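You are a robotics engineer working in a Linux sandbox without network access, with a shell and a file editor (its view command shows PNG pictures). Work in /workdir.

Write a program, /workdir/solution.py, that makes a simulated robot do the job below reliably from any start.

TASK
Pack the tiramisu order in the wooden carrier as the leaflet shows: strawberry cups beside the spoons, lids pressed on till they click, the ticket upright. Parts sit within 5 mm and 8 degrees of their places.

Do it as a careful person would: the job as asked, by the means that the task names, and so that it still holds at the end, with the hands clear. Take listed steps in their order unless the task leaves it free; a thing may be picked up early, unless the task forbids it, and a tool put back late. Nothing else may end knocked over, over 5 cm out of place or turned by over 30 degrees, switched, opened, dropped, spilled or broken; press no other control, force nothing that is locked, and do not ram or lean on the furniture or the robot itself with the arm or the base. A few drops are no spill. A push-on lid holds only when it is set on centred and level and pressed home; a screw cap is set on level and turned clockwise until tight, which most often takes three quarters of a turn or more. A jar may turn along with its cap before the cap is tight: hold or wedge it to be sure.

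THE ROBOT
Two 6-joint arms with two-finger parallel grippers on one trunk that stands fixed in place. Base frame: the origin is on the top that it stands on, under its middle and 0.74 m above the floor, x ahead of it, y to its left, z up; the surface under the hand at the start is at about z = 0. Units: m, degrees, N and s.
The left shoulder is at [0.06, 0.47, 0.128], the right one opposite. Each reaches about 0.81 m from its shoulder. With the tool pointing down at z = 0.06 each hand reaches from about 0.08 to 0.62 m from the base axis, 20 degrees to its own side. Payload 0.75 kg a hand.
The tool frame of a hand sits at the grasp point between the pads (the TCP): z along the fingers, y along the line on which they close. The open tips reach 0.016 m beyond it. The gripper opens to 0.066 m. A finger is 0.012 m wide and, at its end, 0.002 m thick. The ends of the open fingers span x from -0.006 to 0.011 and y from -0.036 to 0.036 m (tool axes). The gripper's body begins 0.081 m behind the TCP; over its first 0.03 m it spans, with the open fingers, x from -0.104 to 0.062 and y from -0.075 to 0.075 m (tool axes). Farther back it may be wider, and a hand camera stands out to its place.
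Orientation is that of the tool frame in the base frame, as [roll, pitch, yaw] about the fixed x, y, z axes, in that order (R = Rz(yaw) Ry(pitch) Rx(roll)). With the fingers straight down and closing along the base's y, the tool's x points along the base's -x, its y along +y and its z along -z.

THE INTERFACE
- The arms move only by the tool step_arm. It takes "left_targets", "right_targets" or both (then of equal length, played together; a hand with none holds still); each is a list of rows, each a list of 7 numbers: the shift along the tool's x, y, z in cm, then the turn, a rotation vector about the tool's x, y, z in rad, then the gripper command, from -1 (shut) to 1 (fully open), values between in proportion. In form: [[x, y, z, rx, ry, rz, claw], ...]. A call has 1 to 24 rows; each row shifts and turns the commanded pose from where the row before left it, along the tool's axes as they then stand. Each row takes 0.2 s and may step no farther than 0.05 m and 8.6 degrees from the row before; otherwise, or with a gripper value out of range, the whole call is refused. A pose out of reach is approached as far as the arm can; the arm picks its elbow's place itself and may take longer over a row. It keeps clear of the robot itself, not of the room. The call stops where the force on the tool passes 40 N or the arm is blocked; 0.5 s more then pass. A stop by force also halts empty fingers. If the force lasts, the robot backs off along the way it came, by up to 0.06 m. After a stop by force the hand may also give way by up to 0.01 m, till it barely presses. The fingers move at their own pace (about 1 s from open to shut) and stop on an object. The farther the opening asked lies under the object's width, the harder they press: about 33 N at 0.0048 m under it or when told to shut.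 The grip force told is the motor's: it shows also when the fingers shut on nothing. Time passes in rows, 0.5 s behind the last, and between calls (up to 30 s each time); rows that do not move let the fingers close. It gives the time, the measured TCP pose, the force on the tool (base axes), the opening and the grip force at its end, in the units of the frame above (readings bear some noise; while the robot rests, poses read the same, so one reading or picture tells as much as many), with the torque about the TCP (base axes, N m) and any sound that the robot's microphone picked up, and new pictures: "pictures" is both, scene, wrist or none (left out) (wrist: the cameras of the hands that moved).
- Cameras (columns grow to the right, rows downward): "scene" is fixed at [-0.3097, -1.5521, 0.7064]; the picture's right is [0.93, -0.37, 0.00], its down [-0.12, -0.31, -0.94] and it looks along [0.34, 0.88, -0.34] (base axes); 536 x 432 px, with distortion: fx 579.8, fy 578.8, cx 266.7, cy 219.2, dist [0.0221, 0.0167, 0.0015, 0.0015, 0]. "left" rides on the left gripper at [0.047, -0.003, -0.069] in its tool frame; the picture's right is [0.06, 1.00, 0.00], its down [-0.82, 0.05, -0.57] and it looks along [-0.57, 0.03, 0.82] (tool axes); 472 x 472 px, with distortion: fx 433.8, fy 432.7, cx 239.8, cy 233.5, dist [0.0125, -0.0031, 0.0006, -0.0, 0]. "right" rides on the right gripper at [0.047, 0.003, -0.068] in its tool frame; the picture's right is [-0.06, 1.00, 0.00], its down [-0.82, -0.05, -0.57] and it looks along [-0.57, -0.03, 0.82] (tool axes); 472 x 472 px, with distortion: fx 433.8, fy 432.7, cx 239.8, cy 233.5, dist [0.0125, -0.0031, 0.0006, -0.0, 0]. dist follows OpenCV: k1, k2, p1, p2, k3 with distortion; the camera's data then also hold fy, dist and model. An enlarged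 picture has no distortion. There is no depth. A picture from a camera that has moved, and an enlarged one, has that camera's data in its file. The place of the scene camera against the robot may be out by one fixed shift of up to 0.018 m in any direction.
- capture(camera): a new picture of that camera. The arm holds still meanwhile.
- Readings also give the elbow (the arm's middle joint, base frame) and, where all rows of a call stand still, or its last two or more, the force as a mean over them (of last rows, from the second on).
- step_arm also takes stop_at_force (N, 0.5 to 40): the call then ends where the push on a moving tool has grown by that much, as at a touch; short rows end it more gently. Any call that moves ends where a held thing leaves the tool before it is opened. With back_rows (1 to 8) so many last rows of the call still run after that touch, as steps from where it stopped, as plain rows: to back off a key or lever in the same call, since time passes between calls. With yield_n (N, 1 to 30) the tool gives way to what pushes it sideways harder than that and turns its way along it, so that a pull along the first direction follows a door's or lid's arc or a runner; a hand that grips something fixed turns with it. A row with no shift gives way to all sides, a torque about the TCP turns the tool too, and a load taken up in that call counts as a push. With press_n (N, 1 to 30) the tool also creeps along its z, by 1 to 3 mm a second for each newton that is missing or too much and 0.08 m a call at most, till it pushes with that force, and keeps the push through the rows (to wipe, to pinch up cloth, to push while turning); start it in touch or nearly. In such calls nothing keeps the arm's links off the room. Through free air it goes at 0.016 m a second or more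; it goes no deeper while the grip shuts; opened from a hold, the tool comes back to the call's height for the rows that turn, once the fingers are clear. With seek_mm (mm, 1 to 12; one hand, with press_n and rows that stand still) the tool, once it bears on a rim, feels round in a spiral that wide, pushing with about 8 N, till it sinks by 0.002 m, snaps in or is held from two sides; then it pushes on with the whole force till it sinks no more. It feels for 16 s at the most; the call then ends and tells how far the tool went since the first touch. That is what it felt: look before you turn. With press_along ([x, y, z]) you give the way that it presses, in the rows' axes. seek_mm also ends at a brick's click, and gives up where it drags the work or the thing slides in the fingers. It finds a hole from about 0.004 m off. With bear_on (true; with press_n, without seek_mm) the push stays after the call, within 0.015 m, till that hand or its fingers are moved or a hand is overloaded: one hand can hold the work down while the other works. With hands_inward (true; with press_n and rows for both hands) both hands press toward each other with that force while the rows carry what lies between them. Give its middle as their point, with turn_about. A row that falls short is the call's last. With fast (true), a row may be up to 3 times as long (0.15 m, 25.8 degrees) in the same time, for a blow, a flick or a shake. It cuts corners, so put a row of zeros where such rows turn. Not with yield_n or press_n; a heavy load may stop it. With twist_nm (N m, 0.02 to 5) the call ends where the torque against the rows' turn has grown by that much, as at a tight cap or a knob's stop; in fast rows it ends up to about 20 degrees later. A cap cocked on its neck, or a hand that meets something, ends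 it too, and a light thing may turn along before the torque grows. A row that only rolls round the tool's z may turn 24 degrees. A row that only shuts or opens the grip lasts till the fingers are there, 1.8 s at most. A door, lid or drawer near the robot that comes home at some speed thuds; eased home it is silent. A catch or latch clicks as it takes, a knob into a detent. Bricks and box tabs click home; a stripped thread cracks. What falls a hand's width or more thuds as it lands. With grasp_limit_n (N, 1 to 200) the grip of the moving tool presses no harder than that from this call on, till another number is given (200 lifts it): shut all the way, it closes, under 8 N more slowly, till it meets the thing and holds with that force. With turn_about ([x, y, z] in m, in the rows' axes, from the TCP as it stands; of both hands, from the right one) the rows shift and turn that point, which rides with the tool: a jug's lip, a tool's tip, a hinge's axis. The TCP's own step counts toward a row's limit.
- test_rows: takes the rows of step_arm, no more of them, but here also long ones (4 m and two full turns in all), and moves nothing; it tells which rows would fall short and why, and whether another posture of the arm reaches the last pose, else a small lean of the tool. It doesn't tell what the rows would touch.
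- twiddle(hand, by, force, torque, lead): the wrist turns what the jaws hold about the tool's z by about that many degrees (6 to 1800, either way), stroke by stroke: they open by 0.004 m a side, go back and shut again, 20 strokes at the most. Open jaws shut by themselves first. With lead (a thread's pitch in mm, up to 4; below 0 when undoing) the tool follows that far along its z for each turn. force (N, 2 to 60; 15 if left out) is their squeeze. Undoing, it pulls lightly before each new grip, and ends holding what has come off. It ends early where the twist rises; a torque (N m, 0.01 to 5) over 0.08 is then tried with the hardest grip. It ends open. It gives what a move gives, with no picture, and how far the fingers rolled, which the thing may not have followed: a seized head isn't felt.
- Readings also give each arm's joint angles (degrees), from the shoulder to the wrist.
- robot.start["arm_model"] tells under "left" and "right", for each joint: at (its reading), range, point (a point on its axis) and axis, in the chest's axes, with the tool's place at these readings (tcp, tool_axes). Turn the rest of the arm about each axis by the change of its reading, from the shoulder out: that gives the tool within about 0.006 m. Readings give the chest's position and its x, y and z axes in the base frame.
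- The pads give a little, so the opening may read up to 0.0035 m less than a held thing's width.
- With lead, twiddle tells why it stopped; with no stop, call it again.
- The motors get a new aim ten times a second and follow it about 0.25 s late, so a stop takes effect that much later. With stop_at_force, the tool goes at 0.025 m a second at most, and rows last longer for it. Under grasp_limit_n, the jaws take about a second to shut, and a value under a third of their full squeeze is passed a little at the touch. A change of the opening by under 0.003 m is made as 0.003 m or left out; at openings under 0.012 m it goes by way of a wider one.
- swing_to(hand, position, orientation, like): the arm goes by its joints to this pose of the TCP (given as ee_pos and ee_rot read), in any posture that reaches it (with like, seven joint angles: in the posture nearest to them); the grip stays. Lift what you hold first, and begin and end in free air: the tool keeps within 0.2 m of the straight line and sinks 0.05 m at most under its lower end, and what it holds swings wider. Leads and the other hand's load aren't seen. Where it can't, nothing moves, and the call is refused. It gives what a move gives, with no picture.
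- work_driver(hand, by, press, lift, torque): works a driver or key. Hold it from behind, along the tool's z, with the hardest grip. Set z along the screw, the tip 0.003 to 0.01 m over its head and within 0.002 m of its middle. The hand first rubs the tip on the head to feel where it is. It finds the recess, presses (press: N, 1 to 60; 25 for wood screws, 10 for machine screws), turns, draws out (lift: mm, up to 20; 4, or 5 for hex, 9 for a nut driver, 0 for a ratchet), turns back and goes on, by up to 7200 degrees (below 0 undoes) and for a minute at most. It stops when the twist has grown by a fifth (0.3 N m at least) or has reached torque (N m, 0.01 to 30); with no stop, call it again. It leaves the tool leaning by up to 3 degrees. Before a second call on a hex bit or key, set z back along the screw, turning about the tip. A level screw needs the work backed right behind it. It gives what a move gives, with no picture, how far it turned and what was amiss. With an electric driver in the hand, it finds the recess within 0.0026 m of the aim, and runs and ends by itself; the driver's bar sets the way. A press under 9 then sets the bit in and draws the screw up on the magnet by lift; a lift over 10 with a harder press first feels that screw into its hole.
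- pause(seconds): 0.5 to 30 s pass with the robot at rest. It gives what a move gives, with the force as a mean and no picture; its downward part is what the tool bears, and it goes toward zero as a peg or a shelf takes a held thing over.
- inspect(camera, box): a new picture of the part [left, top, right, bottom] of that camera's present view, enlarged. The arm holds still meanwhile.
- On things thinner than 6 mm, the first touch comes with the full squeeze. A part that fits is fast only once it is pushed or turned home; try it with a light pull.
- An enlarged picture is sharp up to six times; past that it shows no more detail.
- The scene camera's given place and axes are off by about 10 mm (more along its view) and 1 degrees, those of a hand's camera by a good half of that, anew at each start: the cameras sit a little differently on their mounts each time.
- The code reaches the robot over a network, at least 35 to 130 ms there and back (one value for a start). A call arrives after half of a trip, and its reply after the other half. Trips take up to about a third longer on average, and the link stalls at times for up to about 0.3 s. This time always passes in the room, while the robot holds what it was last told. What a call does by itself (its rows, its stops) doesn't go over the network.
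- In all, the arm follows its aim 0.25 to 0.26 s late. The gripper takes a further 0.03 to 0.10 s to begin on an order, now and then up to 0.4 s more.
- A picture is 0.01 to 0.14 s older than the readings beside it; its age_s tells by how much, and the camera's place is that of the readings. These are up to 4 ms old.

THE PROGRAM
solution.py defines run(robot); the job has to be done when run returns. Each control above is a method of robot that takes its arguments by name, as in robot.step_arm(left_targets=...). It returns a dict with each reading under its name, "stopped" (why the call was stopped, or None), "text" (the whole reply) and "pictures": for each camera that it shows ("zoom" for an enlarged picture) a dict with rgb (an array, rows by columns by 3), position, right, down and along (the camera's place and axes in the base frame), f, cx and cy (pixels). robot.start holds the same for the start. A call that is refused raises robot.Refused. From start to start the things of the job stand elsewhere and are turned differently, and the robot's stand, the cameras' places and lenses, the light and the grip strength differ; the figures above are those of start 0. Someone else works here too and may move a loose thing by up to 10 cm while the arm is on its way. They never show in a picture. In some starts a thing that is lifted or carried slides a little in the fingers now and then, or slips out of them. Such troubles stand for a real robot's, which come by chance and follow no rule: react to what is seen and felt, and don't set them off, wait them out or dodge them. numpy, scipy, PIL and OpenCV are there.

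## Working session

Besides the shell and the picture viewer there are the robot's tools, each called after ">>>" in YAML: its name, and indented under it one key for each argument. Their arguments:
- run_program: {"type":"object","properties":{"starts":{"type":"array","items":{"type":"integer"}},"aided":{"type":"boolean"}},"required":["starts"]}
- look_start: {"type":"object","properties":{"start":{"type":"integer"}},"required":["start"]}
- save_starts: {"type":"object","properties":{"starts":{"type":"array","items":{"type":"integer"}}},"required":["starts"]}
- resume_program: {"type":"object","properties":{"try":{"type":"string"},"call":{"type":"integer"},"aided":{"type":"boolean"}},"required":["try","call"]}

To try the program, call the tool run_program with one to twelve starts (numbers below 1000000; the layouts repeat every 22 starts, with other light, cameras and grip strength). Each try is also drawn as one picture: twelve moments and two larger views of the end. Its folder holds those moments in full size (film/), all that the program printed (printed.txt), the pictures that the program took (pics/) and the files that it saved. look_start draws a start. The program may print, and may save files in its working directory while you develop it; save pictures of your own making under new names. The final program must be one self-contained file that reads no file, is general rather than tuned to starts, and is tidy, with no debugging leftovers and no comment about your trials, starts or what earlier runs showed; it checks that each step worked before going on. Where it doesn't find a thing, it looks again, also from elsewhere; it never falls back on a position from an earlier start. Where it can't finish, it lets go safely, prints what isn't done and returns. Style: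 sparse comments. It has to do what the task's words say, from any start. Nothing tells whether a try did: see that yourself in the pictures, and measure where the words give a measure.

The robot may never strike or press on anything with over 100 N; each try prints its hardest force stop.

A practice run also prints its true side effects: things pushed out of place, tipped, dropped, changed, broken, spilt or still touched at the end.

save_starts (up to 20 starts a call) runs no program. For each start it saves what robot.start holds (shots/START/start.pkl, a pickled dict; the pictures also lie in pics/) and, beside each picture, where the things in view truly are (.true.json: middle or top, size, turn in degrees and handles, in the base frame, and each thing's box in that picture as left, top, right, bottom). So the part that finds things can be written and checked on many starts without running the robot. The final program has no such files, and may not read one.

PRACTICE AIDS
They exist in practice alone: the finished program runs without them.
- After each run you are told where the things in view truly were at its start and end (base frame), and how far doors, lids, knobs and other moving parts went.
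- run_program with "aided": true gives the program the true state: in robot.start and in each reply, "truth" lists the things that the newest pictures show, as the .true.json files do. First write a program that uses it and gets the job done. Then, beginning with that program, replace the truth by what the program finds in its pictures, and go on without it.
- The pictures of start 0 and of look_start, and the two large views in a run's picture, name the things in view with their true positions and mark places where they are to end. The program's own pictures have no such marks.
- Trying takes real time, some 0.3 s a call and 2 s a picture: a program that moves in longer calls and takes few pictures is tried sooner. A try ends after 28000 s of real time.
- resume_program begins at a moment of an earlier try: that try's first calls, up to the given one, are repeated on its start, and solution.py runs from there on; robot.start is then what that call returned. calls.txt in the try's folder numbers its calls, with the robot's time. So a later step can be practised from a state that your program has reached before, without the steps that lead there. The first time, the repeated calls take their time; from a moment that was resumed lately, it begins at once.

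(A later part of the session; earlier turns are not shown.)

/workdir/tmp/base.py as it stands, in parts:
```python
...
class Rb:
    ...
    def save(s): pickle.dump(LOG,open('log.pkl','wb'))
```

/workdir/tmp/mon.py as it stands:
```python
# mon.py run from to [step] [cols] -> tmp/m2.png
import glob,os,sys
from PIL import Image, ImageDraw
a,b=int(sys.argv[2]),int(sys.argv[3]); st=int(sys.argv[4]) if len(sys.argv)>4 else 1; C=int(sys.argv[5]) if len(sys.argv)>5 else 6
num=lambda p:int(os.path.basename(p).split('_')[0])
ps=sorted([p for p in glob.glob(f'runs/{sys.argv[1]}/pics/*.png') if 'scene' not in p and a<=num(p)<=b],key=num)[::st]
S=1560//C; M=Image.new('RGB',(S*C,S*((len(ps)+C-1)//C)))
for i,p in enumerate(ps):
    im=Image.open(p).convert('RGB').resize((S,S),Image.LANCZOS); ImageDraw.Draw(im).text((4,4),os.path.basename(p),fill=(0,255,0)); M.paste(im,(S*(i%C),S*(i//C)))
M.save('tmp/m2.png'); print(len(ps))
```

View /workdir/runs/064_start7002/film.png

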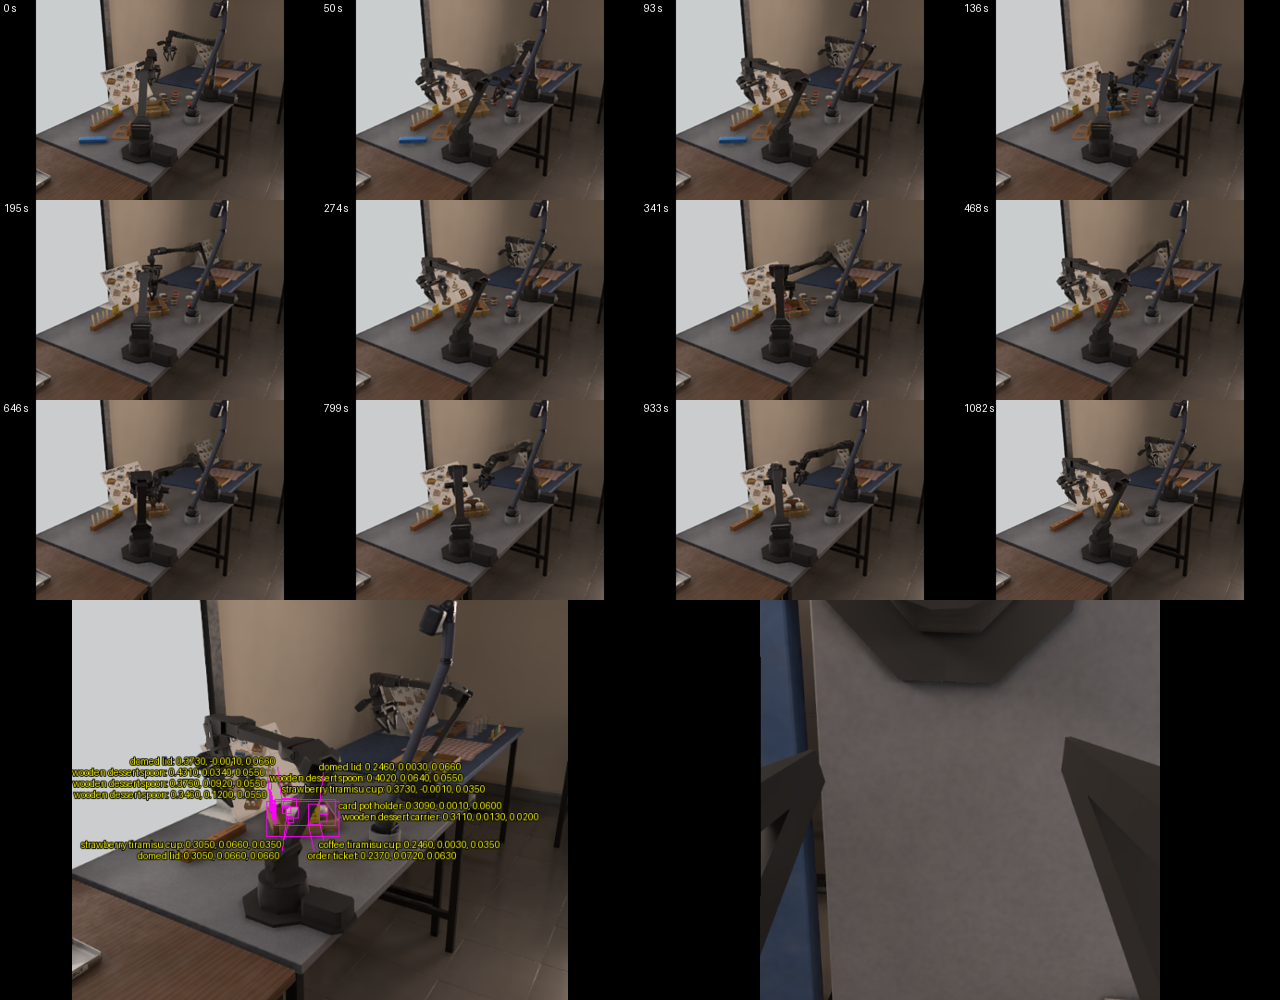

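View /workdir/runs/064_start7009/film.png

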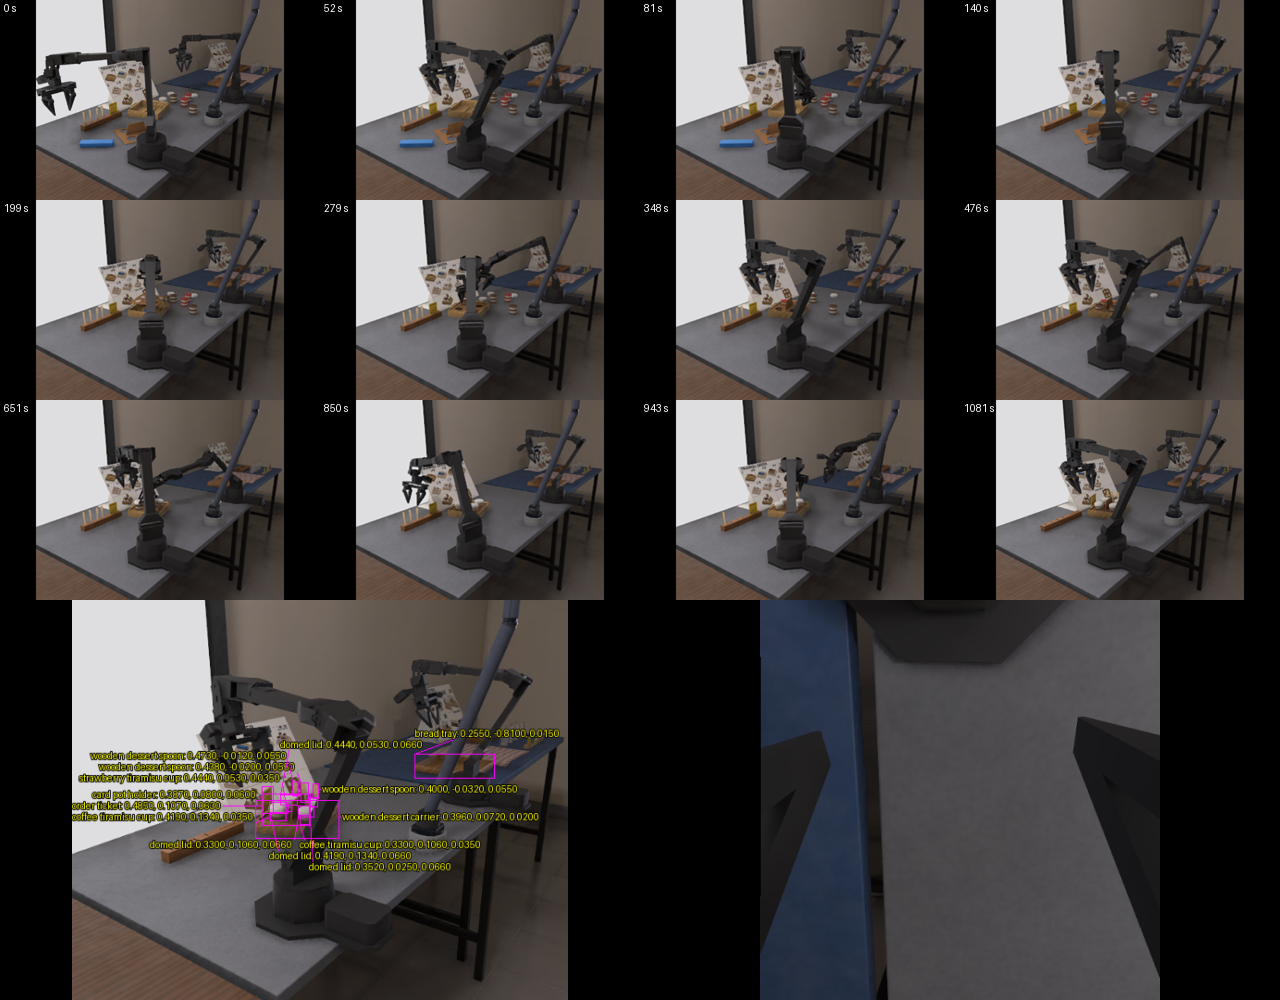

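```bash
cd /workdir && python3 tmp/mon.py 064_start6017 150 330 1 10; cp tmp/m2.png tmp/m_a.png
python3 - <<'E'
import glob,os
from PIL import Image, ImageDraw
num=lambda p:int(os.path.basename(p).split('_')[0])
sel=[]
for run,ks in (('064_start7002',(1,2,3,4)),('064_start7009',(9,10,11,12))):
    ps=sorted([p for p in glob.glob(f'runs/{run}/pics/*right.png')],key=num)
    sel+=[ps[-k] for k in ((1,2,3,4) if '7002' in run else (3,4,5,6))]
M=Image.new('RGB',(1600,800))
for i,p in enumerate(sel):
    im=Image.open(p).convert('RGB').resize((400,400),Image.LANCZOS); ImageDraw.Draw(im).text((4,4),p[5:],fill=(0,255,0)); M.paste(im,(400*(i%4),400*(i//4)))
M.save('tmp/m_b.png')
E
```

```text
35
```

View /workdir/tmp/m_a.png

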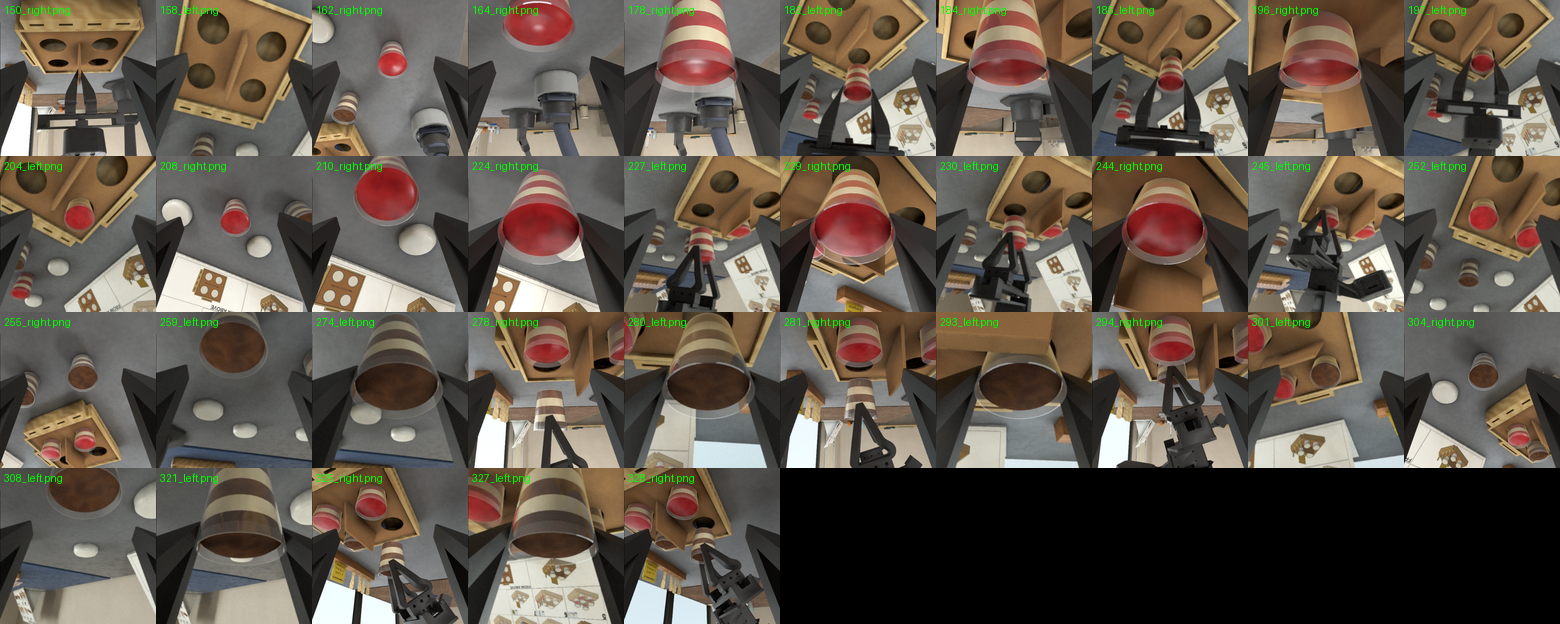

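View /workdir/tmp/m_b.png

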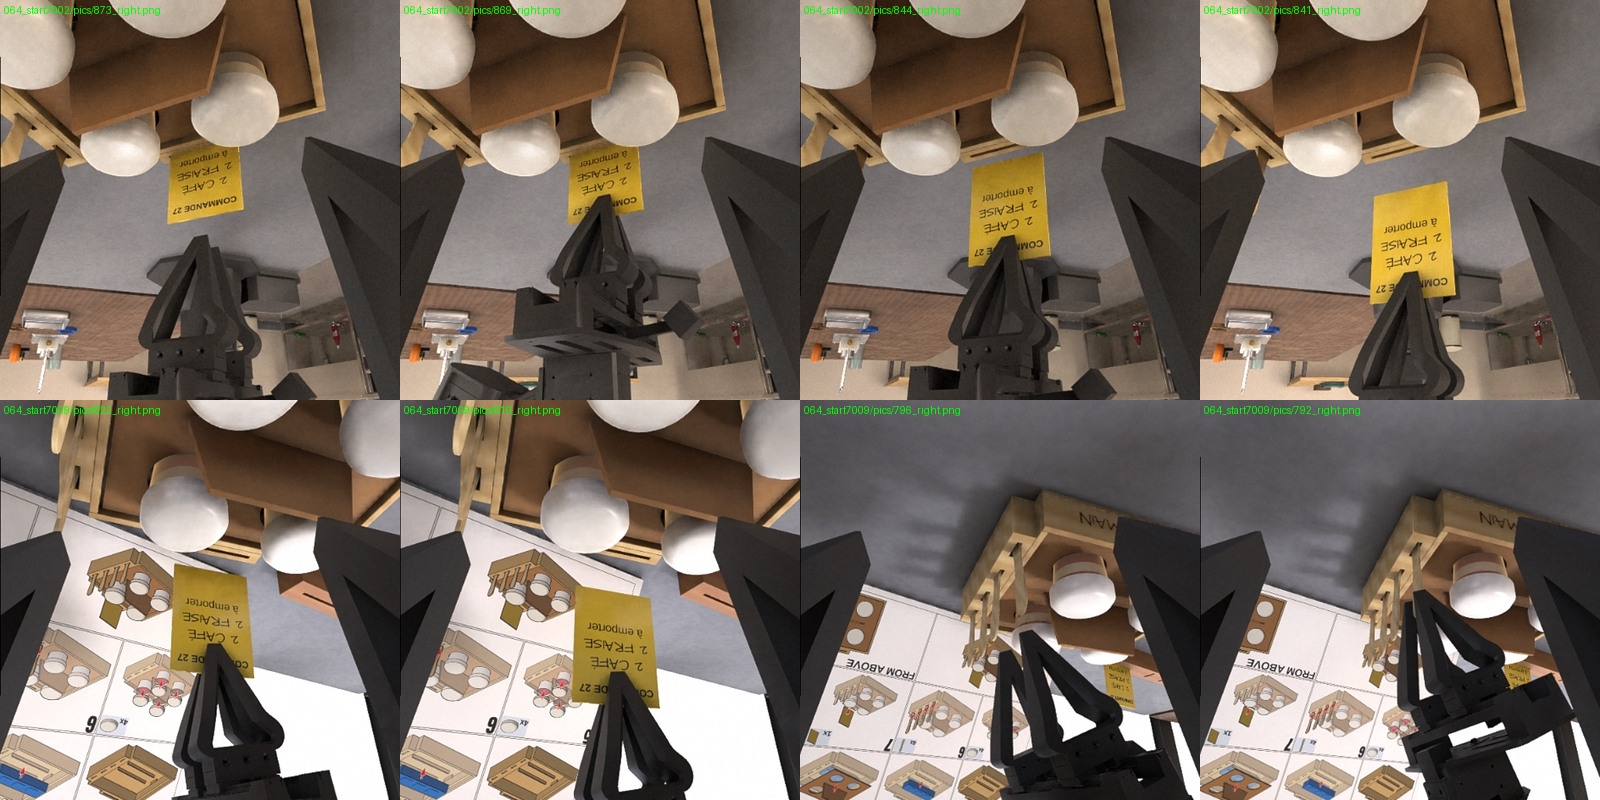

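>>> run_program:
  starts: [7011,7012,7013,7014,7015,7016,7017,7018,7019,7020,7021]

```text
start 7011: the program ran to its end; ended at 1048 s after 777 calls; force stops 0; side effects: none; picture: runs/065_start7011/film.png
truly, at the start (base frame, m): wooden dessert carrier middle [0.377, 0.056, 0.02], turned 79.0 degrees; ice pack middle [0.415, 0.505, 0.012], turned 118.0 degrees; card pot holder middle [0.305, 0.306, 0.029], turned -97.0 degrees; coffee tiramisu cup middle [0.203, -0.064, 0.03], turned -59.0 degrees; strawberry tiramisu cup middle [0.184, -0.16, 0.03], turned -98.0 degrees; coffee tiramisu cup middle [0.334, -0.136, 0.03], turned -26.0 degrees; strawberry tiramisu cup middle [0.341, -0.237, 0.03], turned 51.0 degrees; wooden dessert spoon middle [0.502, 0.465, 0.053], turned -90.0 degrees; wooden dessert spoon middle [0.502, 0.425, 0.053], turned -90.0 degrees; wooden dessert spoon middle [0.497, 0.385, 0.053], turned -90.0 degrees; wooden dessert spoon middle [0.502, 0.345, 0.053], turned -90.0 degrees; order ticket middle [0.501, 0.265, 0.049], turned -90.0 degrees; domed lid middle [0.173, -0.31, 0.008], turned 5.0 degrees; domed lid middle [0.391, -0.391, 0.008], turned 150.0 degrees; domed lid middle [0.455, -0.132, 0.008], turned 76.0 degrees; domed lid middle [0.461, -0.256, 0.008], turned -62.0 degrees
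truly, at the end (base frame, m): wooden dessert carrier middle [0.377, 0.056, 0.02], turned 79.0 degrees; card pot holder middle [0.382, 0.045, 0.06], turned -100.0 degrees; coffee tiramisu cup middle [0.327, 0.014, 0.035], turned -129.0 degrees; strawberry tiramisu cup middle [0.436, 0.078, 0.035], turned -19.0 degrees; strawberry tiramisu cup middle [0.343, 0.096, 0.035], turned -139.0 degrees; wooden dessert spoon middle [0.342, 0.166, 0.055], turned -100.0 degrees; wooden dessert spoon middle [0.381, 0.158, 0.055], turned -100.0 degrees; wooden dessert spoon middle [0.42, 0.15, 0.055], turned -101.0 degrees; wooden dessert spoon middle [0.463, 0.142, 0.055], turned -101.0 degrees; order ticket middle [0.284, 0.064, 0.062], turned 79.0 degrees; domed lid middle [0.421, -0.004, 0.066], turned -139.0 degrees; domed lid middle [0.327, 0.014, 0.066], turned 170.0 degrees; domed lid middle [0.343, 0.096, 0.066], turned 65.0 degrees; domed lid middle [0.436, 0.078, 0.066], turned -117.0 degrees; bread tray middle [0.255, -0.81, 0.015], turned -90.0 degrees

start 7012: the program ran to its end; ended at 1132 s after 850 calls; force stops 0; side effects: none; picture: runs/065_start7012/film.png
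truly, at the start (base frame, m): wooden dessert carrier middle [0.306, 0.12, 0.02], turned -81.0 degrees; ice pack middle [0.25, 0.564, 0.012], turned 126.0 degrees; card pot holder middle [0.29, 0.369, 0.029], turned -166.0 degrees; coffee tiramisu cup middle [0.141, -0.01, 0.03], turned 167.0 degrees; strawberry tiramisu cup middle [0.055, -0.123, 0.03], turned 65.0 degrees; coffee tiramisu cup middle [0.302, -0.097, 0.03], turned 9.0 degrees; strawberry tiramisu cup middle [0.164, -0.218, 0.03], turned 68.0 degrees; wooden dessert spoon middle [0.453, 0.465, 0.053], turned -90.0 degrees; wooden dessert spoon middle [0.453, 0.425, 0.053], turned -90.0 degrees; wooden dessert spoon middle [0.447, 0.385, 0.053], turned -90.0 degrees; wooden dessert spoon middle [0.453, 0.345, 0.053], turned -90.0 degrees; order ticket middle [0.452, 0.265, 0.049], turned -90.0 degrees; domed lid middle [0.035, -0.271, 0.008], turned 99.0 degrees; domed lid middle [0.305, -0.266, 0.008], turned 82.0 degrees; domed lid middle [0.42, -0.197, 0.008], turned -13.0 degrees; domed lid middle [0.423, -0.306, 0.008], turned 115.0 degrees
truly, at the end (base frame, m): wooden dessert carrier middle [0.306, 0.12, 0.02], turned -81.0 degrees; ice pack middle [0.297, 0.129, 0.017], turned 99.0 degrees; card pot holder middle [0.297, 0.129, 0.06], turned 99.0 degrees; strawberry tiramisu cup middle [0.353, 0.095, 0.035], turned -151.0 degrees; coffee tiramisu cup middle [0.244, 0.163, 0.035], turned 34.0 degrees; strawberry tiramisu cup middle [0.257, 0.082, 0.035], turned 48.0 degrees; wooden dessert spoon middle [0.371, 0.028, 0.055], turned -81.0 degrees; wooden dessert spoon middle [0.336, 0.024, 0.055], turned -81.0 degrees; wooden dessert spoon middle [0.292, 0.017, 0.055], turned -81.0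 degrees; wooden dessert spoon middle [0.258, 0.011, 0.055], turned -81.0 degrees; order ticket middle [0.396, 0.144, 0.062], turned -81.0 degrees; domed lid middle [0.353, 0.095, 0.066], turned -76.0 degrees; domed lid middle [0.244, 0.163, 0.066], turned 77.0 degrees; domed lid middle [0.338, 0.178, 0.066], turned -61.0 degrees; domed lid middle [0.257, 0.082, 0.066], turned 153.0 degrees

start 7013: the program ran to its end; ended at 1272 s after 950 calls; force stops 0; side effects: none; picture: runs/065_start7013/film.png
truly, at the start (base frame, m): wooden dessert carrier middle [0.411, -0.024, 0.02], turned -94.0 degrees; ice pack middle [0.256, 0.42, 0.012], turned 89.0 degrees; card pot holder middle [0.227, 0.228, 0.029], turned -176.0 degrees; coffee tiramisu cup middle [0.224, -0.178, 0.03], turned 129.0 degrees; strawberry tiramisu cup middle [0.242, -0.302, 0.03], turned 100.0 degrees; coffee tiramisu cup middle [0.362, -0.227, 0.03], turned 48.0 degrees; strawberry tiramisu cup middle [0.338, -0.334, 0.03], turned 41.0 degrees; wooden dessert spoon middle [0.503, 0.365, 0.053], turned -90.0 degrees; wooden dessert spoon middle [0.503, 0.325, 0.053], turned -90.0 degrees; wooden dessert spoon middle [0.497, 0.285, 0.053], turned -90.0 degrees; wooden dessert spoon middle [0.503, 0.245, 0.053], turned -90.0 degrees; order ticket middle [0.502, 0.165, 0.049], turned -90.0 degrees; domed lid middle [0.155, -0.271, 0.008], turned -99.0 degrees; domed lid middle [0.209, -0.432, 0.008], turned -71.0 degrees; domed lid middle [0.434, -0.369, 0.008], turned -124.0 degrees; leaflet middle [0.635, -0.11, 0.133], turned -89.0 degrees
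truly, at the end (base frame, m): wooden dessert carrier middle [0.411, -0.024, 0.02], turned -94.0 degrees; card pot holder middle [0.405, -0.014, 0.06], turned 86.0 degrees; coffee tiramisu cup middle [0.36, 0.032, 0.035], turned 94.0 degrees; strawberry tiramisu cup middle [0.451, -0.059, 0.035], turned 67.0 degrees; coffee tiramisu cup middle [0.456, 0.025, 0.035], turned 14.0 degrees; strawberry tiramisu cup middle [0.354, -0.054, 0.035], turned 37.0 degrees; wooden dessert spoon middle [0.339, -0.12, 0.055], turned -94.0 degrees; wooden dessert spoon middle [0.378, -0.123, 0.055], turned -94.0 degrees; wooden dessert spoon middle [0.419, -0.125, 0.055], turned 86.0 degrees; wooden dessert spoon middle [0.459, -0.127, 0.055], turned -94.0 degrees; order ticket middle [0.505, -0.021, 0.063], turned -94.0 degrees; domed lid middle [0.456, 0.025, 0.066], turned 166.0 degrees; domed lid middle [0.36, 0.032, 0.066], turned 90.0 degrees; domed lid middle [0.354, -0.054, 0.066], turned -96.0 degrees; domed lid middle [0.451, -0.059, 0.066], turned -109.0 degrees

start 7014: the program ran to its end; ended at 914 s after 690 calls; force stops 0; side effects: none; picture: runs/065_start7014/film.png
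truly, at the start (base frame, m): wooden dessert carrier middle [0.313, -0.028, 0.02], turned -88.0 degrees; ice pack middle [0.299, 0.442, 0.012], turned -137.0 degrees; card pot holder middle [0.152, 0.224, 0.029], turned -21.0 degrees; coffee tiramisu cup middle [0.243, -0.256, 0.03], turned 180.0 degrees; strawberry tiramisu cup middle [0.093, -0.324, 0.03], turned 66.0 degrees; coffee tiramisu cup middle [0.356, -0.21, 0.03], turned 179.0 degrees; strawberry tiramisu cup middle [0.34, -0.283, 0.03], turned 15.0 degrees; wooden dessert spoon middle [0.503, 0.365, 0.053], turned -90.0 degrees; wooden dessert spoon middle [0.503, 0.325, 0.053], turned -90.0 degrees; wooden dessert spoon middle [0.497, 0.285, 0.053], turned -90.0 degrees; wooden dessert spoon middle [0.503, 0.245, 0.053], turned -90.0 degrees; order ticket middle [0.502, 0.165, 0.049], turned -90.0 degrees; domed lid middle [0.236, -0.452, 0.008], turned -157.0 degrees; domed lid middle [0.435, -0.506, 0.008], turned 39.0 degrees; domed lid middle [0.458, -0.249, 0.008], turned -89.0 degrees; domed lid middle [0.411, -0.378, 0.008], turned 59.0 degrees
truly, at the end (base frame, m): wooden dessert carrier middle [0.313, -0.027, 0.02], turned -88.0 degrees; card pot holder middle [0.305, -0.017, 0.06], turned -88.0 degrees; coffee tiramisu cup middle [0.353, 0.027, 0.035], turned 169.0 degrees; strawberry tiramisu cup middle [0.26, -0.062, 0.035], turned 24.0 degrees; coffee tiramisu cup middle [0.257, 0.023, 0.035], turned 152.0 degrees; wooden dessert spoon middle [0.288, -0.128, 0.055], turned -88.0 degrees; wooden dessert spoon middle [0.497, 0.285, 0.053], turned -90.0 degrees; wooden dessert spoon middle [0.328, -0.126, 0.055], turned -88.0 degrees; order ticket middle [0.502, 0.165, 0.049],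 turned -90.0 degrees; domed lid middle [0.257, 0.023, 0.066], turned -108.0 degrees; domed lid middle [0.353, 0.027, 0.066], turned 89.0 degrees; domed lid middle [0.26, -0.062, 0.066], turned -71.0 degrees; domed lid middle [0.355, -0.056, 0.066], turned 76.0 degrees
Stopped, as the spoon can't be brought to its place. Not packed: spoon, ticket.

start 7015: the program ran to its end; ended at 1095 s after 778 calls; force stops 0; side effects: none; picture: runs/065_start7015/film.png
truly, at the start (base frame, m): wooden dessert carrier middle [0.335, 0.094, 0.02], turned -117.0 degrees; ice pack middle [0.293, 0.548, 0.012], turned -177.0 degrees; card pot holder middle [0.259, 0.366, 0.029], turned 170.0 degrees; coffee tiramisu cup middle [0.149, -0.147, 0.03], turned -90.0 degrees; strawberry tiramisu cup middle [0.204, -0.294, 0.03], turned -164.0 degrees; coffee tiramisu cup middle [0.264, -0.107, 0.03], turned -36.0 degrees; strawberry tiramisu cup middle [0.295, -0.215, 0.03], turned 21.0 degrees; wooden dessert spoon middle [0.502, 0.465, 0.053], turned -90.0 degrees; wooden dessert spoon middle [0.502, 0.425, 0.053], turned -90.0 degrees; wooden dessert spoon middle [0.497, 0.385, 0.053], turned -90.0 degrees; wooden dessert spoon middle [0.502, 0.345, 0.053], turned -90.0 degrees; order ticket middle [0.501, 0.265, 0.049], turned -90.0 degrees; domed lid middle [0.198, -0.433, 0.008], turned -91.0 degrees; domed lid middle [0.422, -0.415, 0.008], turned 5.0 degrees; domed lid middle [0.474, -0.147, 0.008], turned 50.0 degrees; domed lid middle [0.567, -0.292, 0.008], turned -51.0 degrees
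truly, at the end (base frame, m): wooden dessert carrier middle [0.335, 0.094, 0.02], turned -117.0 degrees; card pot holder middle [0.335, 0.107, 0.06], turned 63.0 degrees; coffee tiramisu cup middle [0.311, 0.166, 0.035], turned -42.0 degrees; strawberry tiramisu cup middle [0.358, 0.049, 0.035], turned -115.0 degrees; coffee tiramisu cup middle [0.396, 0.122, 0.035], turned 12.0 degrees; strawberry tiramisu cup middle [0.274, 0.091, 0.035], turned 9.0 degrees; wooden dessert spoon middle [0.299, 0.0, 0.055], turned -117.0 degrees; wooden dessert spoon middle [0.263, 0.018, 0.055], turned -117.0 degrees; wooden dessert spoon middle [0.231, 0.035, 0.055], turned -117.0 degrees; order ticket middle [0.426, 0.06, 0.063], turned -117.0 degrees; domed lid middle [0.311, 0.166, 0.066], turned 137.0 degrees; domed lid middle [0.396, 0.122, 0.066], turned 143.0 degrees; domed lid middle [0.274, 0.091, 0.066], turned 41.0 degrees; domed lid middle [0.358, 0.049, 0.066], turned 30.0 degrees; bread tray middle [0.255, -0.81, 0.015], turned -90.0 degrees

start 7016: the program ran to its end; ended at 1042 s after 790 calls; force stops 0; side effects: none; picture: runs/065_start7016/film.png
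truly, at the start (base frame, m): wooden dessert carrier middle [0.26, -0.026, 0.02], turned -93.0 degrees; ice pack middle [0.262, 0.482, 0.012], turned -151.0 degrees; card pot holder middle [0.263, 0.243, 0.029], turned -116.0 degrees; coffee tiramisu cup middle [0.043, -0.136, 0.03], turned -123.0 degrees; strawberry tiramisu cup middle [0.145, -0.294, 0.03], turned -60.0 degrees; coffee tiramisu cup middle [0.312, -0.194, 0.03], turned -12.0 degrees; strawberry tiramisu cup middle [0.189, -0.201, 0.03], turned 121.0 degrees; wooden dessert spoon middle [0.453, 0.415, 0.053], turned -90.0 degrees; wooden dessert spoon middle [0.453, 0.375, 0.053], turned -90.0 degrees; wooden dessert spoon middle [0.447, 0.335, 0.053], turned -90.0 degrees; wooden dessert spoon middle [0.453, 0.295, 0.053], turned -90.0 degrees; order ticket middle [0.452, 0.215, 0.049], turned -90.0 degrees; domed lid middle [0.274, -0.341, 0.008], turned -175.0 degrees; domed lid middle [0.38, -0.454, 0.008], turned 85.0 degrees; domed lid middle [0.401, -0.243, 0.008], turned -128.0 degrees; domed lid middle [0.49, -0.372, 0.008], turned -79.0 degrees
truly, at the end (base frame, m): wooden dessert carrier middle [0.26, -0.026, 0.02], turned -93.0 degrees; card pot holder middle [0.253, -0.015, 0.06], turned -92.0 degrees; coffee tiramisu cup middle [0.208, 0.029, 0.035], turned -156.0 degrees; strawberry tiramisu cup middle [0.203, -0.055, 0.035], turned -91.0 degrees; coffee tiramisu cup middle [0.304, 0.025, 0.035], turned -17.0 degrees; strawberry tiramisu cup middle [0.298, -0.058, 0.035], turned 74.0 degrees; wooden dessert spoon middle [0.187, -0.122, 0.055], turned -93.0 degrees; wooden dessert spoon middle [0.231, -0.124, 0.055], turned -93.0 degrees; wooden dessert spoon middle [0.27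, -0.127, 0.055], turned -93.0 degrees; wooden dessert spoon middle [0.311, -0.128, 0.055], turned -93.0 degrees; order ticket middle [0.355, -0.022, 0.063], turned -93.0 degrees; domed lid middle [0.203, -0.055, 0.067], turned -165.0 degrees; domed lid middle [0.304, 0.025, 0.066], turned 127.0 degrees; domed lid middle [0.208, 0.029, 0.066], turned -25.0 degrees; domed lid middle [0.298, -0.058, 0.066], turned -67.0 degrees

start 7017: the program ran to its end; ended at 1125 s after 777 calls; force stops 0; side effects: none; picture: runs/065_start7017/film.png
truly, at the start (base frame, m): wooden dessert carrier middle [0.312, 0.084, 0.02], turned -97.0 degrees; ice pack middle [0.395, 0.571, 0.012], turned 103.0 degrees; card pot holder middle [0.296, 0.334, 0.029], turned -80.0 degrees; coffee tiramisu cup middle [0.201, -0.091, 0.03], turned -168.0 degrees; strawberry tiramisu cup middle [0.116, -0.112, 0.03], turned 80.0 degrees; coffee tiramisu cup middle [0.364, -0.118, 0.03], turned 170.0 degrees; strawberry tiramisu cup middle [0.233, -0.166, 0.03], turned -6.0 degrees; wooden dessert spoon middle [0.503, 0.465, 0.053], turned -90.0 degrees; wooden dessert spoon middle [0.503, 0.425, 0.053], turned -90.0 degrees; wooden dessert spoon middle [0.497, 0.385, 0.053], turned -90.0 degrees; wooden dessert spoon middle [0.503, 0.345, 0.053], turned -90.0 degrees; order ticket middle [0.502, 0.265, 0.049], turned -90.0 degrees; domed lid middle [0.11, -0.291, 0.008], turned 53.0 degrees; domed lid middle [0.366, -0.305, 0.008], turned 140.0 degrees; domed lid middle [0.465, -0.096, 0.008], turned -46.0 degrees; domed lid middle [0.425, -0.215, 0.008], turned -85.0 degrees
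truly, at the end (base frame, m): wooden dessert carrier middle [0.312, 0.084, 0.02], turned -97.0 degrees; ice pack middle [0.306, 0.096, 0.017], turned -97.0 degrees; card pot holder middle [0.305, 0.095, 0.06], turned -97.0 degrees; coffee tiramisu cup middle [0.357, 0.131, 0.035], turned -114.0 degrees; strawberry tiramisu cup middle [0.252, 0.06, 0.035], turned 32.0 degrees; coffee tiramisu cup middle [0.263, 0.141, 0.035], turned -152.0 degrees; strawberry tiramisu cup middle [0.348, 0.048, 0.035], turned 48.0 degrees; wooden dessert spoon middle [0.355, -0.022, 0.055], turned -97.0 degrees; wooden dessert spoon middle [0.315, -0.017, 0.055], turned -97.0 degrees; wooden dessert spoon middle [0.276, -0.012, 0.055], turned -97.0 degrees; wooden dessert spoon middle [0.232, -0.007, 0.055], turned -97.0 degrees; order ticket middle [0.408, 0.081, 0.063], turned -98.0 degrees; domed lid middle [0.263, 0.141, 0.066], turned -153.0 degrees; domed lid middle [0.252, 0.06, 0.066], turned 150.0 degrees; domed lid middle [0.348, 0.048, 0.066], turned 24.0 degrees; domed lid middle [0.357, 0.131, 0.066], turned -151.0 degrees

start 7018: the program ran to its end; ended at 1052 s after 785 calls; force stops 0; side effects: none; picture: runs/065_start7018/film.png
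truly, at the start (base frame, m): wooden dessert carrier middle [0.331, 0.049, 0.02], turned -90.0 degrees; ice pack middle [0.249, 0.537, 0.012], turned -105.0 degrees; card pot holder middle [0.279, 0.31, 0.029], turned 170.0 degrees; coffee tiramisu cup middle [0.163, -0.015, 0.03], turned 14.0 degrees; strawberry tiramisu cup middle [0.238, -0.121, 0.03], turned 66.0 degrees; coffee tiramisu cup middle [0.345, -0.115, 0.03], turned -39.0 degrees; strawberry tiramisu cup middle [0.335, -0.212, 0.03], turned -148.0 degrees; wooden dessert spoon middle [0.502, 0.465, 0.053], turned -90.0 degrees; wooden dessert spoon middle [0.502, 0.425, 0.053], turned -90.0 degrees; wooden dessert spoon middle [0.497, 0.385, 0.053], turned -90.0 degrees; wooden dessert spoon middle [0.502, 0.345, 0.053], turned -90.0 degrees; order ticket middle [0.501, 0.265, 0.049], turned -90.0 degrees; domed lid middle [0.193, -0.303, 0.008], turned 133.0 degrees; domed lid middle [0.433, -0.426, 0.008], turned -30.0 degrees; domed lid middle [0.444, -0.147, 0.008], turned -82.0 degrees; domed lid middle [0.469, -0.259, 0.008], turned -108.0 degrees
truly, at the end (base frame, m): wooden dessert carrier middle [0.331, 0.049, 0.02], turned -90.0 degrees; card pot holder middle [0.325, 0.06, 0.06], turned 90.0 degrees; strawberry tiramisu cup middle [0.275, 0.017, 0.035], turned 37.0 degrees; coffee tiramisu cup middle [0.278, 0.103, 0.035], turned -52.0 degrees; strawberry tiramisu cup middle [0.374, 0.02, 0.035], turned 166.0 degrees; wooden dessert spoon middle [0.307, -0.052, 0.055], turned -90.0 degrees; wooden dessert spoon middle [0.267, -0.052, 0.055], turned -90.0 degrees; wooden dessert spoon middle [0.345, -0.053, 0.055], turned -90.0 degrees; wooden dessert spoon middle [0.387, -0.049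, 0.055], turned -89.0 degrees; order ticket middle [0.427, 0.059, 0.063], turned -89.0 degrees; domed lid middle [0.278, 0.103, 0.066], turned -61.0 degrees; domed lid middle [0.371, 0.103, 0.066], turned 31.0 degrees; domed lid middle [0.275, 0.017, 0.066], turned -82.0 degrees; domed lid middle [0.374, 0.02, 0.066], turned -122.0 degrees

start 7019: the program ran to its end; ended at 1074 s after 782 calls; force stops 0; side effects: none; picture: runs/065_start7019/film.png
truly, at the start (base frame, m): wooden dessert carrier middle [0.36, 0.068, 0.02], turned -175.0 degrees; ice pack middle [0.268, 0.539, 0.012], turned -97.0 degrees; card pot holder middle [0.271, 0.315, 0.029], turned -103.0 degrees; coffee tiramisu cup middle [0.14, -0.035, 0.03], turned -154.0 degrees; strawberry tiramisu cup middle [0.187, -0.237, 0.03], turned 122.0 degrees; coffee tiramisu cup middle [0.331, -0.115, 0.03], turned 14.0 degrees; strawberry tiramisu cup middle [0.304, -0.22, 0.03], turned 91.0 degrees; wooden dessert spoon middle [0.503, 0.465, 0.053], turned -90.0 degrees; wooden dessert spoon middle [0.503, 0.425, 0.053], turned -90.0 degrees; wooden dessert spoon middle [0.497, 0.385, 0.053], turned -90.0 degrees; wooden dessert spoon middle [0.503, 0.345, 0.053], turned -90.0 degrees; order ticket middle [0.502, 0.265, 0.049], turned -90.0 degrees; domed lid middle [0.24, -0.374, 0.008], turned 111.0 degrees; domed lid middle [0.367, -0.368, 0.008], turned 106.0 degrees; domed lid middle [0.447, -0.129, 0.008], turned 115.0 degrees; domed lid middle [0.422, -0.229, 0.008], turned -13.0 degrees
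truly, at the end (base frame, m): wooden dessert carrier middle [0.36, 0.069, 0.02], turned -175.0 degrees; ice pack middle [0.37, 0.077, 0.017], turned -175.0 degrees; card pot holder middle [0.369, 0.077, 0.06], turned 5.0 degrees; coffee tiramisu cup middle [0.416, 0.035, 0.035], turned -104.0 degrees; strawberry tiramisu cup middle [0.324, 0.123, 0.035], turned 128.0 degrees; coffee tiramisu cup middle [0.406, 0.129, 0.035], turned -11.0 degrees; strawberry tiramisu cup middle [0.333, 0.027, 0.035], turned 110.0 degrees; wooden dessert spoon middle [0.265, 0.009, 0.055], turned -175.0 degrees; wooden dessert spoon middle [0.263, 0.045, 0.055], turned -175.0 degrees; wooden dessert spoon middle [0.258, 0.085, 0.055], turned -175.0 degrees; wooden dessert spoon middle [0.255, 0.126, 0.055], turned -175.0 degrees; order ticket middle [0.378, -0.024, 0.063], turned -174.0 degrees; domed lid middle [0.333, 0.027, 0.066], turned 146.0 degrees; domed lid middle [0.406, 0.129, 0.066], turned -175.0 degrees; domed lid middle [0.324, 0.123, 0.066], turned -165.0 degrees; domed lid middle [0.416, 0.035, 0.066], turned -9.0 degrees

start 7020: the program ran to its end; ended at 1137 s after 846 calls; force stops 0; side effects: none; picture: runs/065_start7020/film.png
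truly, at the start (base frame, m): wooden dessert carrier middle [0.347, 0.07, 0.02], turned -90.0 degrees; ice pack middle [0.292, 0.588, 0.012], turned 2.0 degrees; card pot holder middle [0.281, 0.342, 0.029], turned -69.0 degrees; coffee tiramisu cup middle [0.295, -0.092, 0.03], turned -135.0 degrees; strawberry tiramisu cup middle [0.171, -0.188, 0.03], turned 94.0 degrees; coffee tiramisu cup middle [0.387, -0.12, 0.03], turned -125.0 degrees; strawberry tiramisu cup middle [0.25, -0.215, 0.03], turned -124.0 degrees; wooden dessert spoon middle [0.503, 0.465, 0.053], turned -90.0 degrees; wooden dessert spoon middle [0.503, 0.425, 0.053], turned -90.0 degrees; wooden dessert spoon middle [0.497, 0.385, 0.053], turned -90.0 degrees; wooden dessert spoon middle [0.503, 0.345, 0.053], turned -90.0 degrees; order ticket middle [0.502, 0.265, 0.049], turned -90.0 degrees; domed lid middle [0.196, -0.367, 0.008], turned 55.0 degrees; domed lid middle [0.327, -0.422, 0.008], turned 140.0 degrees; domed lid middle [0.468, -0.123, 0.008], turned -77.0 degrees; domed lid middle [0.38, -0.3, 0.008], turned -4.0 degrees
truly, at the end (base frame, m): wooden dessert carrier middle [0.347, 0.07, 0.02], turned -90.0 degrees; ice pack middle [0.341, 0.079, 0.017], turned -90.0 degrees; card pot holder middle [0.34, 0.08, 0.06], turned -90.0 degrees; coffee tiramisu cup middle [0.388, 0.122, 0.035], turned -61.0 degrees; strawberry tiramisu cup middle [0.293, 0.04, 0.035], turned 64.0 degrees; coffee tiramisu cup middle [0.292, 0.123, 0.035], turned -156.0 degrees; strawberry tiramisu cup middle [0.389, 0.039, 0.035], turned 147.0 degrees; wooden dessert spoon middle [0.358, -0.032, 0.055], turned -90.0 degrees; wooden dessert spoon middle [0.322, -0.031, 0.055], turned -90.0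 degrees; wooden dessert spoon middle [0.401, -0.029, 0.055], turned -89.0 degrees; wooden dessert spoon middle [0.279, -0.03, 0.055], turned -90.0 degrees; order ticket middle [0.443, 0.08, 0.063], turned -90.0 degrees; domed lid middle [0.292, 0.123, 0.066], turned -66.0 degrees; domed lid middle [0.388, 0.122, 0.066], turned -170.0 degrees; domed lid middle [0.389, 0.039, 0.066], turned -105.0 degrees; domed lid middle [0.293, 0.04, 0.066], turned 10.0 degrees

start 7021: the program ran to its end; ended at 1065 s after 773 calls; force stops 0; side effects: none; picture: runs/065_start7021/film.png
truly, at the start (base frame, m): wooden dessert carrier middle [0.297, -0.032, 0.02], turned -88.0 degrees; ice pack middle [0.266, 0.441, 0.012], turned 152.0 degrees; card pot holder middle [0.215, 0.226, 0.029], turned 64.0 degrees; coffee tiramisu cup middle [0.072, -0.297, 0.03], turned 131.0 degrees; strawberry tiramisu cup middle [0.205, -0.402, 0.03], turned 117.0 degrees; coffee tiramisu cup middle [0.122, -0.089, 0.03], turned -38.0 degrees; strawberry tiramisu cup middle [0.197, -0.258, 0.03], turned -157.0 degrees; wooden dessert spoon middle [0.402, 0.365, 0.053], turned -90.0 degrees; wooden dessert spoon middle [0.402, 0.325, 0.053], turned -90.0 degrees; wooden dessert spoon middle [0.397, 0.285, 0.053], turned -90.0 degrees; wooden dessert spoon middle [0.403, 0.245, 0.053], turned -90.0 degrees; order ticket middle [0.402, 0.165, 0.049], turned -90.0 degrees; domed lid middle [0.218, -0.501, 0.008], turned 44.0 degrees; domed lid middle [0.413, -0.431, 0.008], turned -118.0 degrees; domed lid middle [0.373, -0.224, 0.008], turned -60.0 degrees; domed lid middle [0.361, -0.344, 0.008], turned -78.0 degrees
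truly, at the end (base frame, m): wooden dessert carrier middle [0.297, -0.032, 0.02], turned -88.0 degrees; ice pack middle [0.289, -0.023, 0.017], turned 92.0 degrees; card pot holder middle [0.288, -0.022, 0.06], turned 93.0 degrees; strawberry tiramisu cup middle [0.243, -0.065, 0.035], turned 134.0 degrees; coffee tiramisu cup middle [0.238, 0.017, 0.035], turned -97.0 degrees; strawberry tiramisu cup middle [0.338, -0.06, 0.035], turned 162.0 degrees; wooden dessert spoon middle [0.235, -0.135, 0.055], turned -88.0 degrees; wooden dessert spoon middle [0.277, -0.132, 0.055], turned -88.0 degrees; wooden dessert spoon middle [0.316, -0.131, 0.055], turned -88.0 degrees; order ticket middle [0.39, -0.018, 0.063], turned -88.0 degrees; domed lid middle [0.238, 0.017, 0.066], turned 30.0 degrees; domed lid middle [0.335, 0.022, 0.066], turned -71.0 degrees; domed lid middle [0.338, -0.06, 0.066], turned -71.0 degrees; domed lid middle [0.243, -0.065, 0.066], turned -61.0 degrees
```

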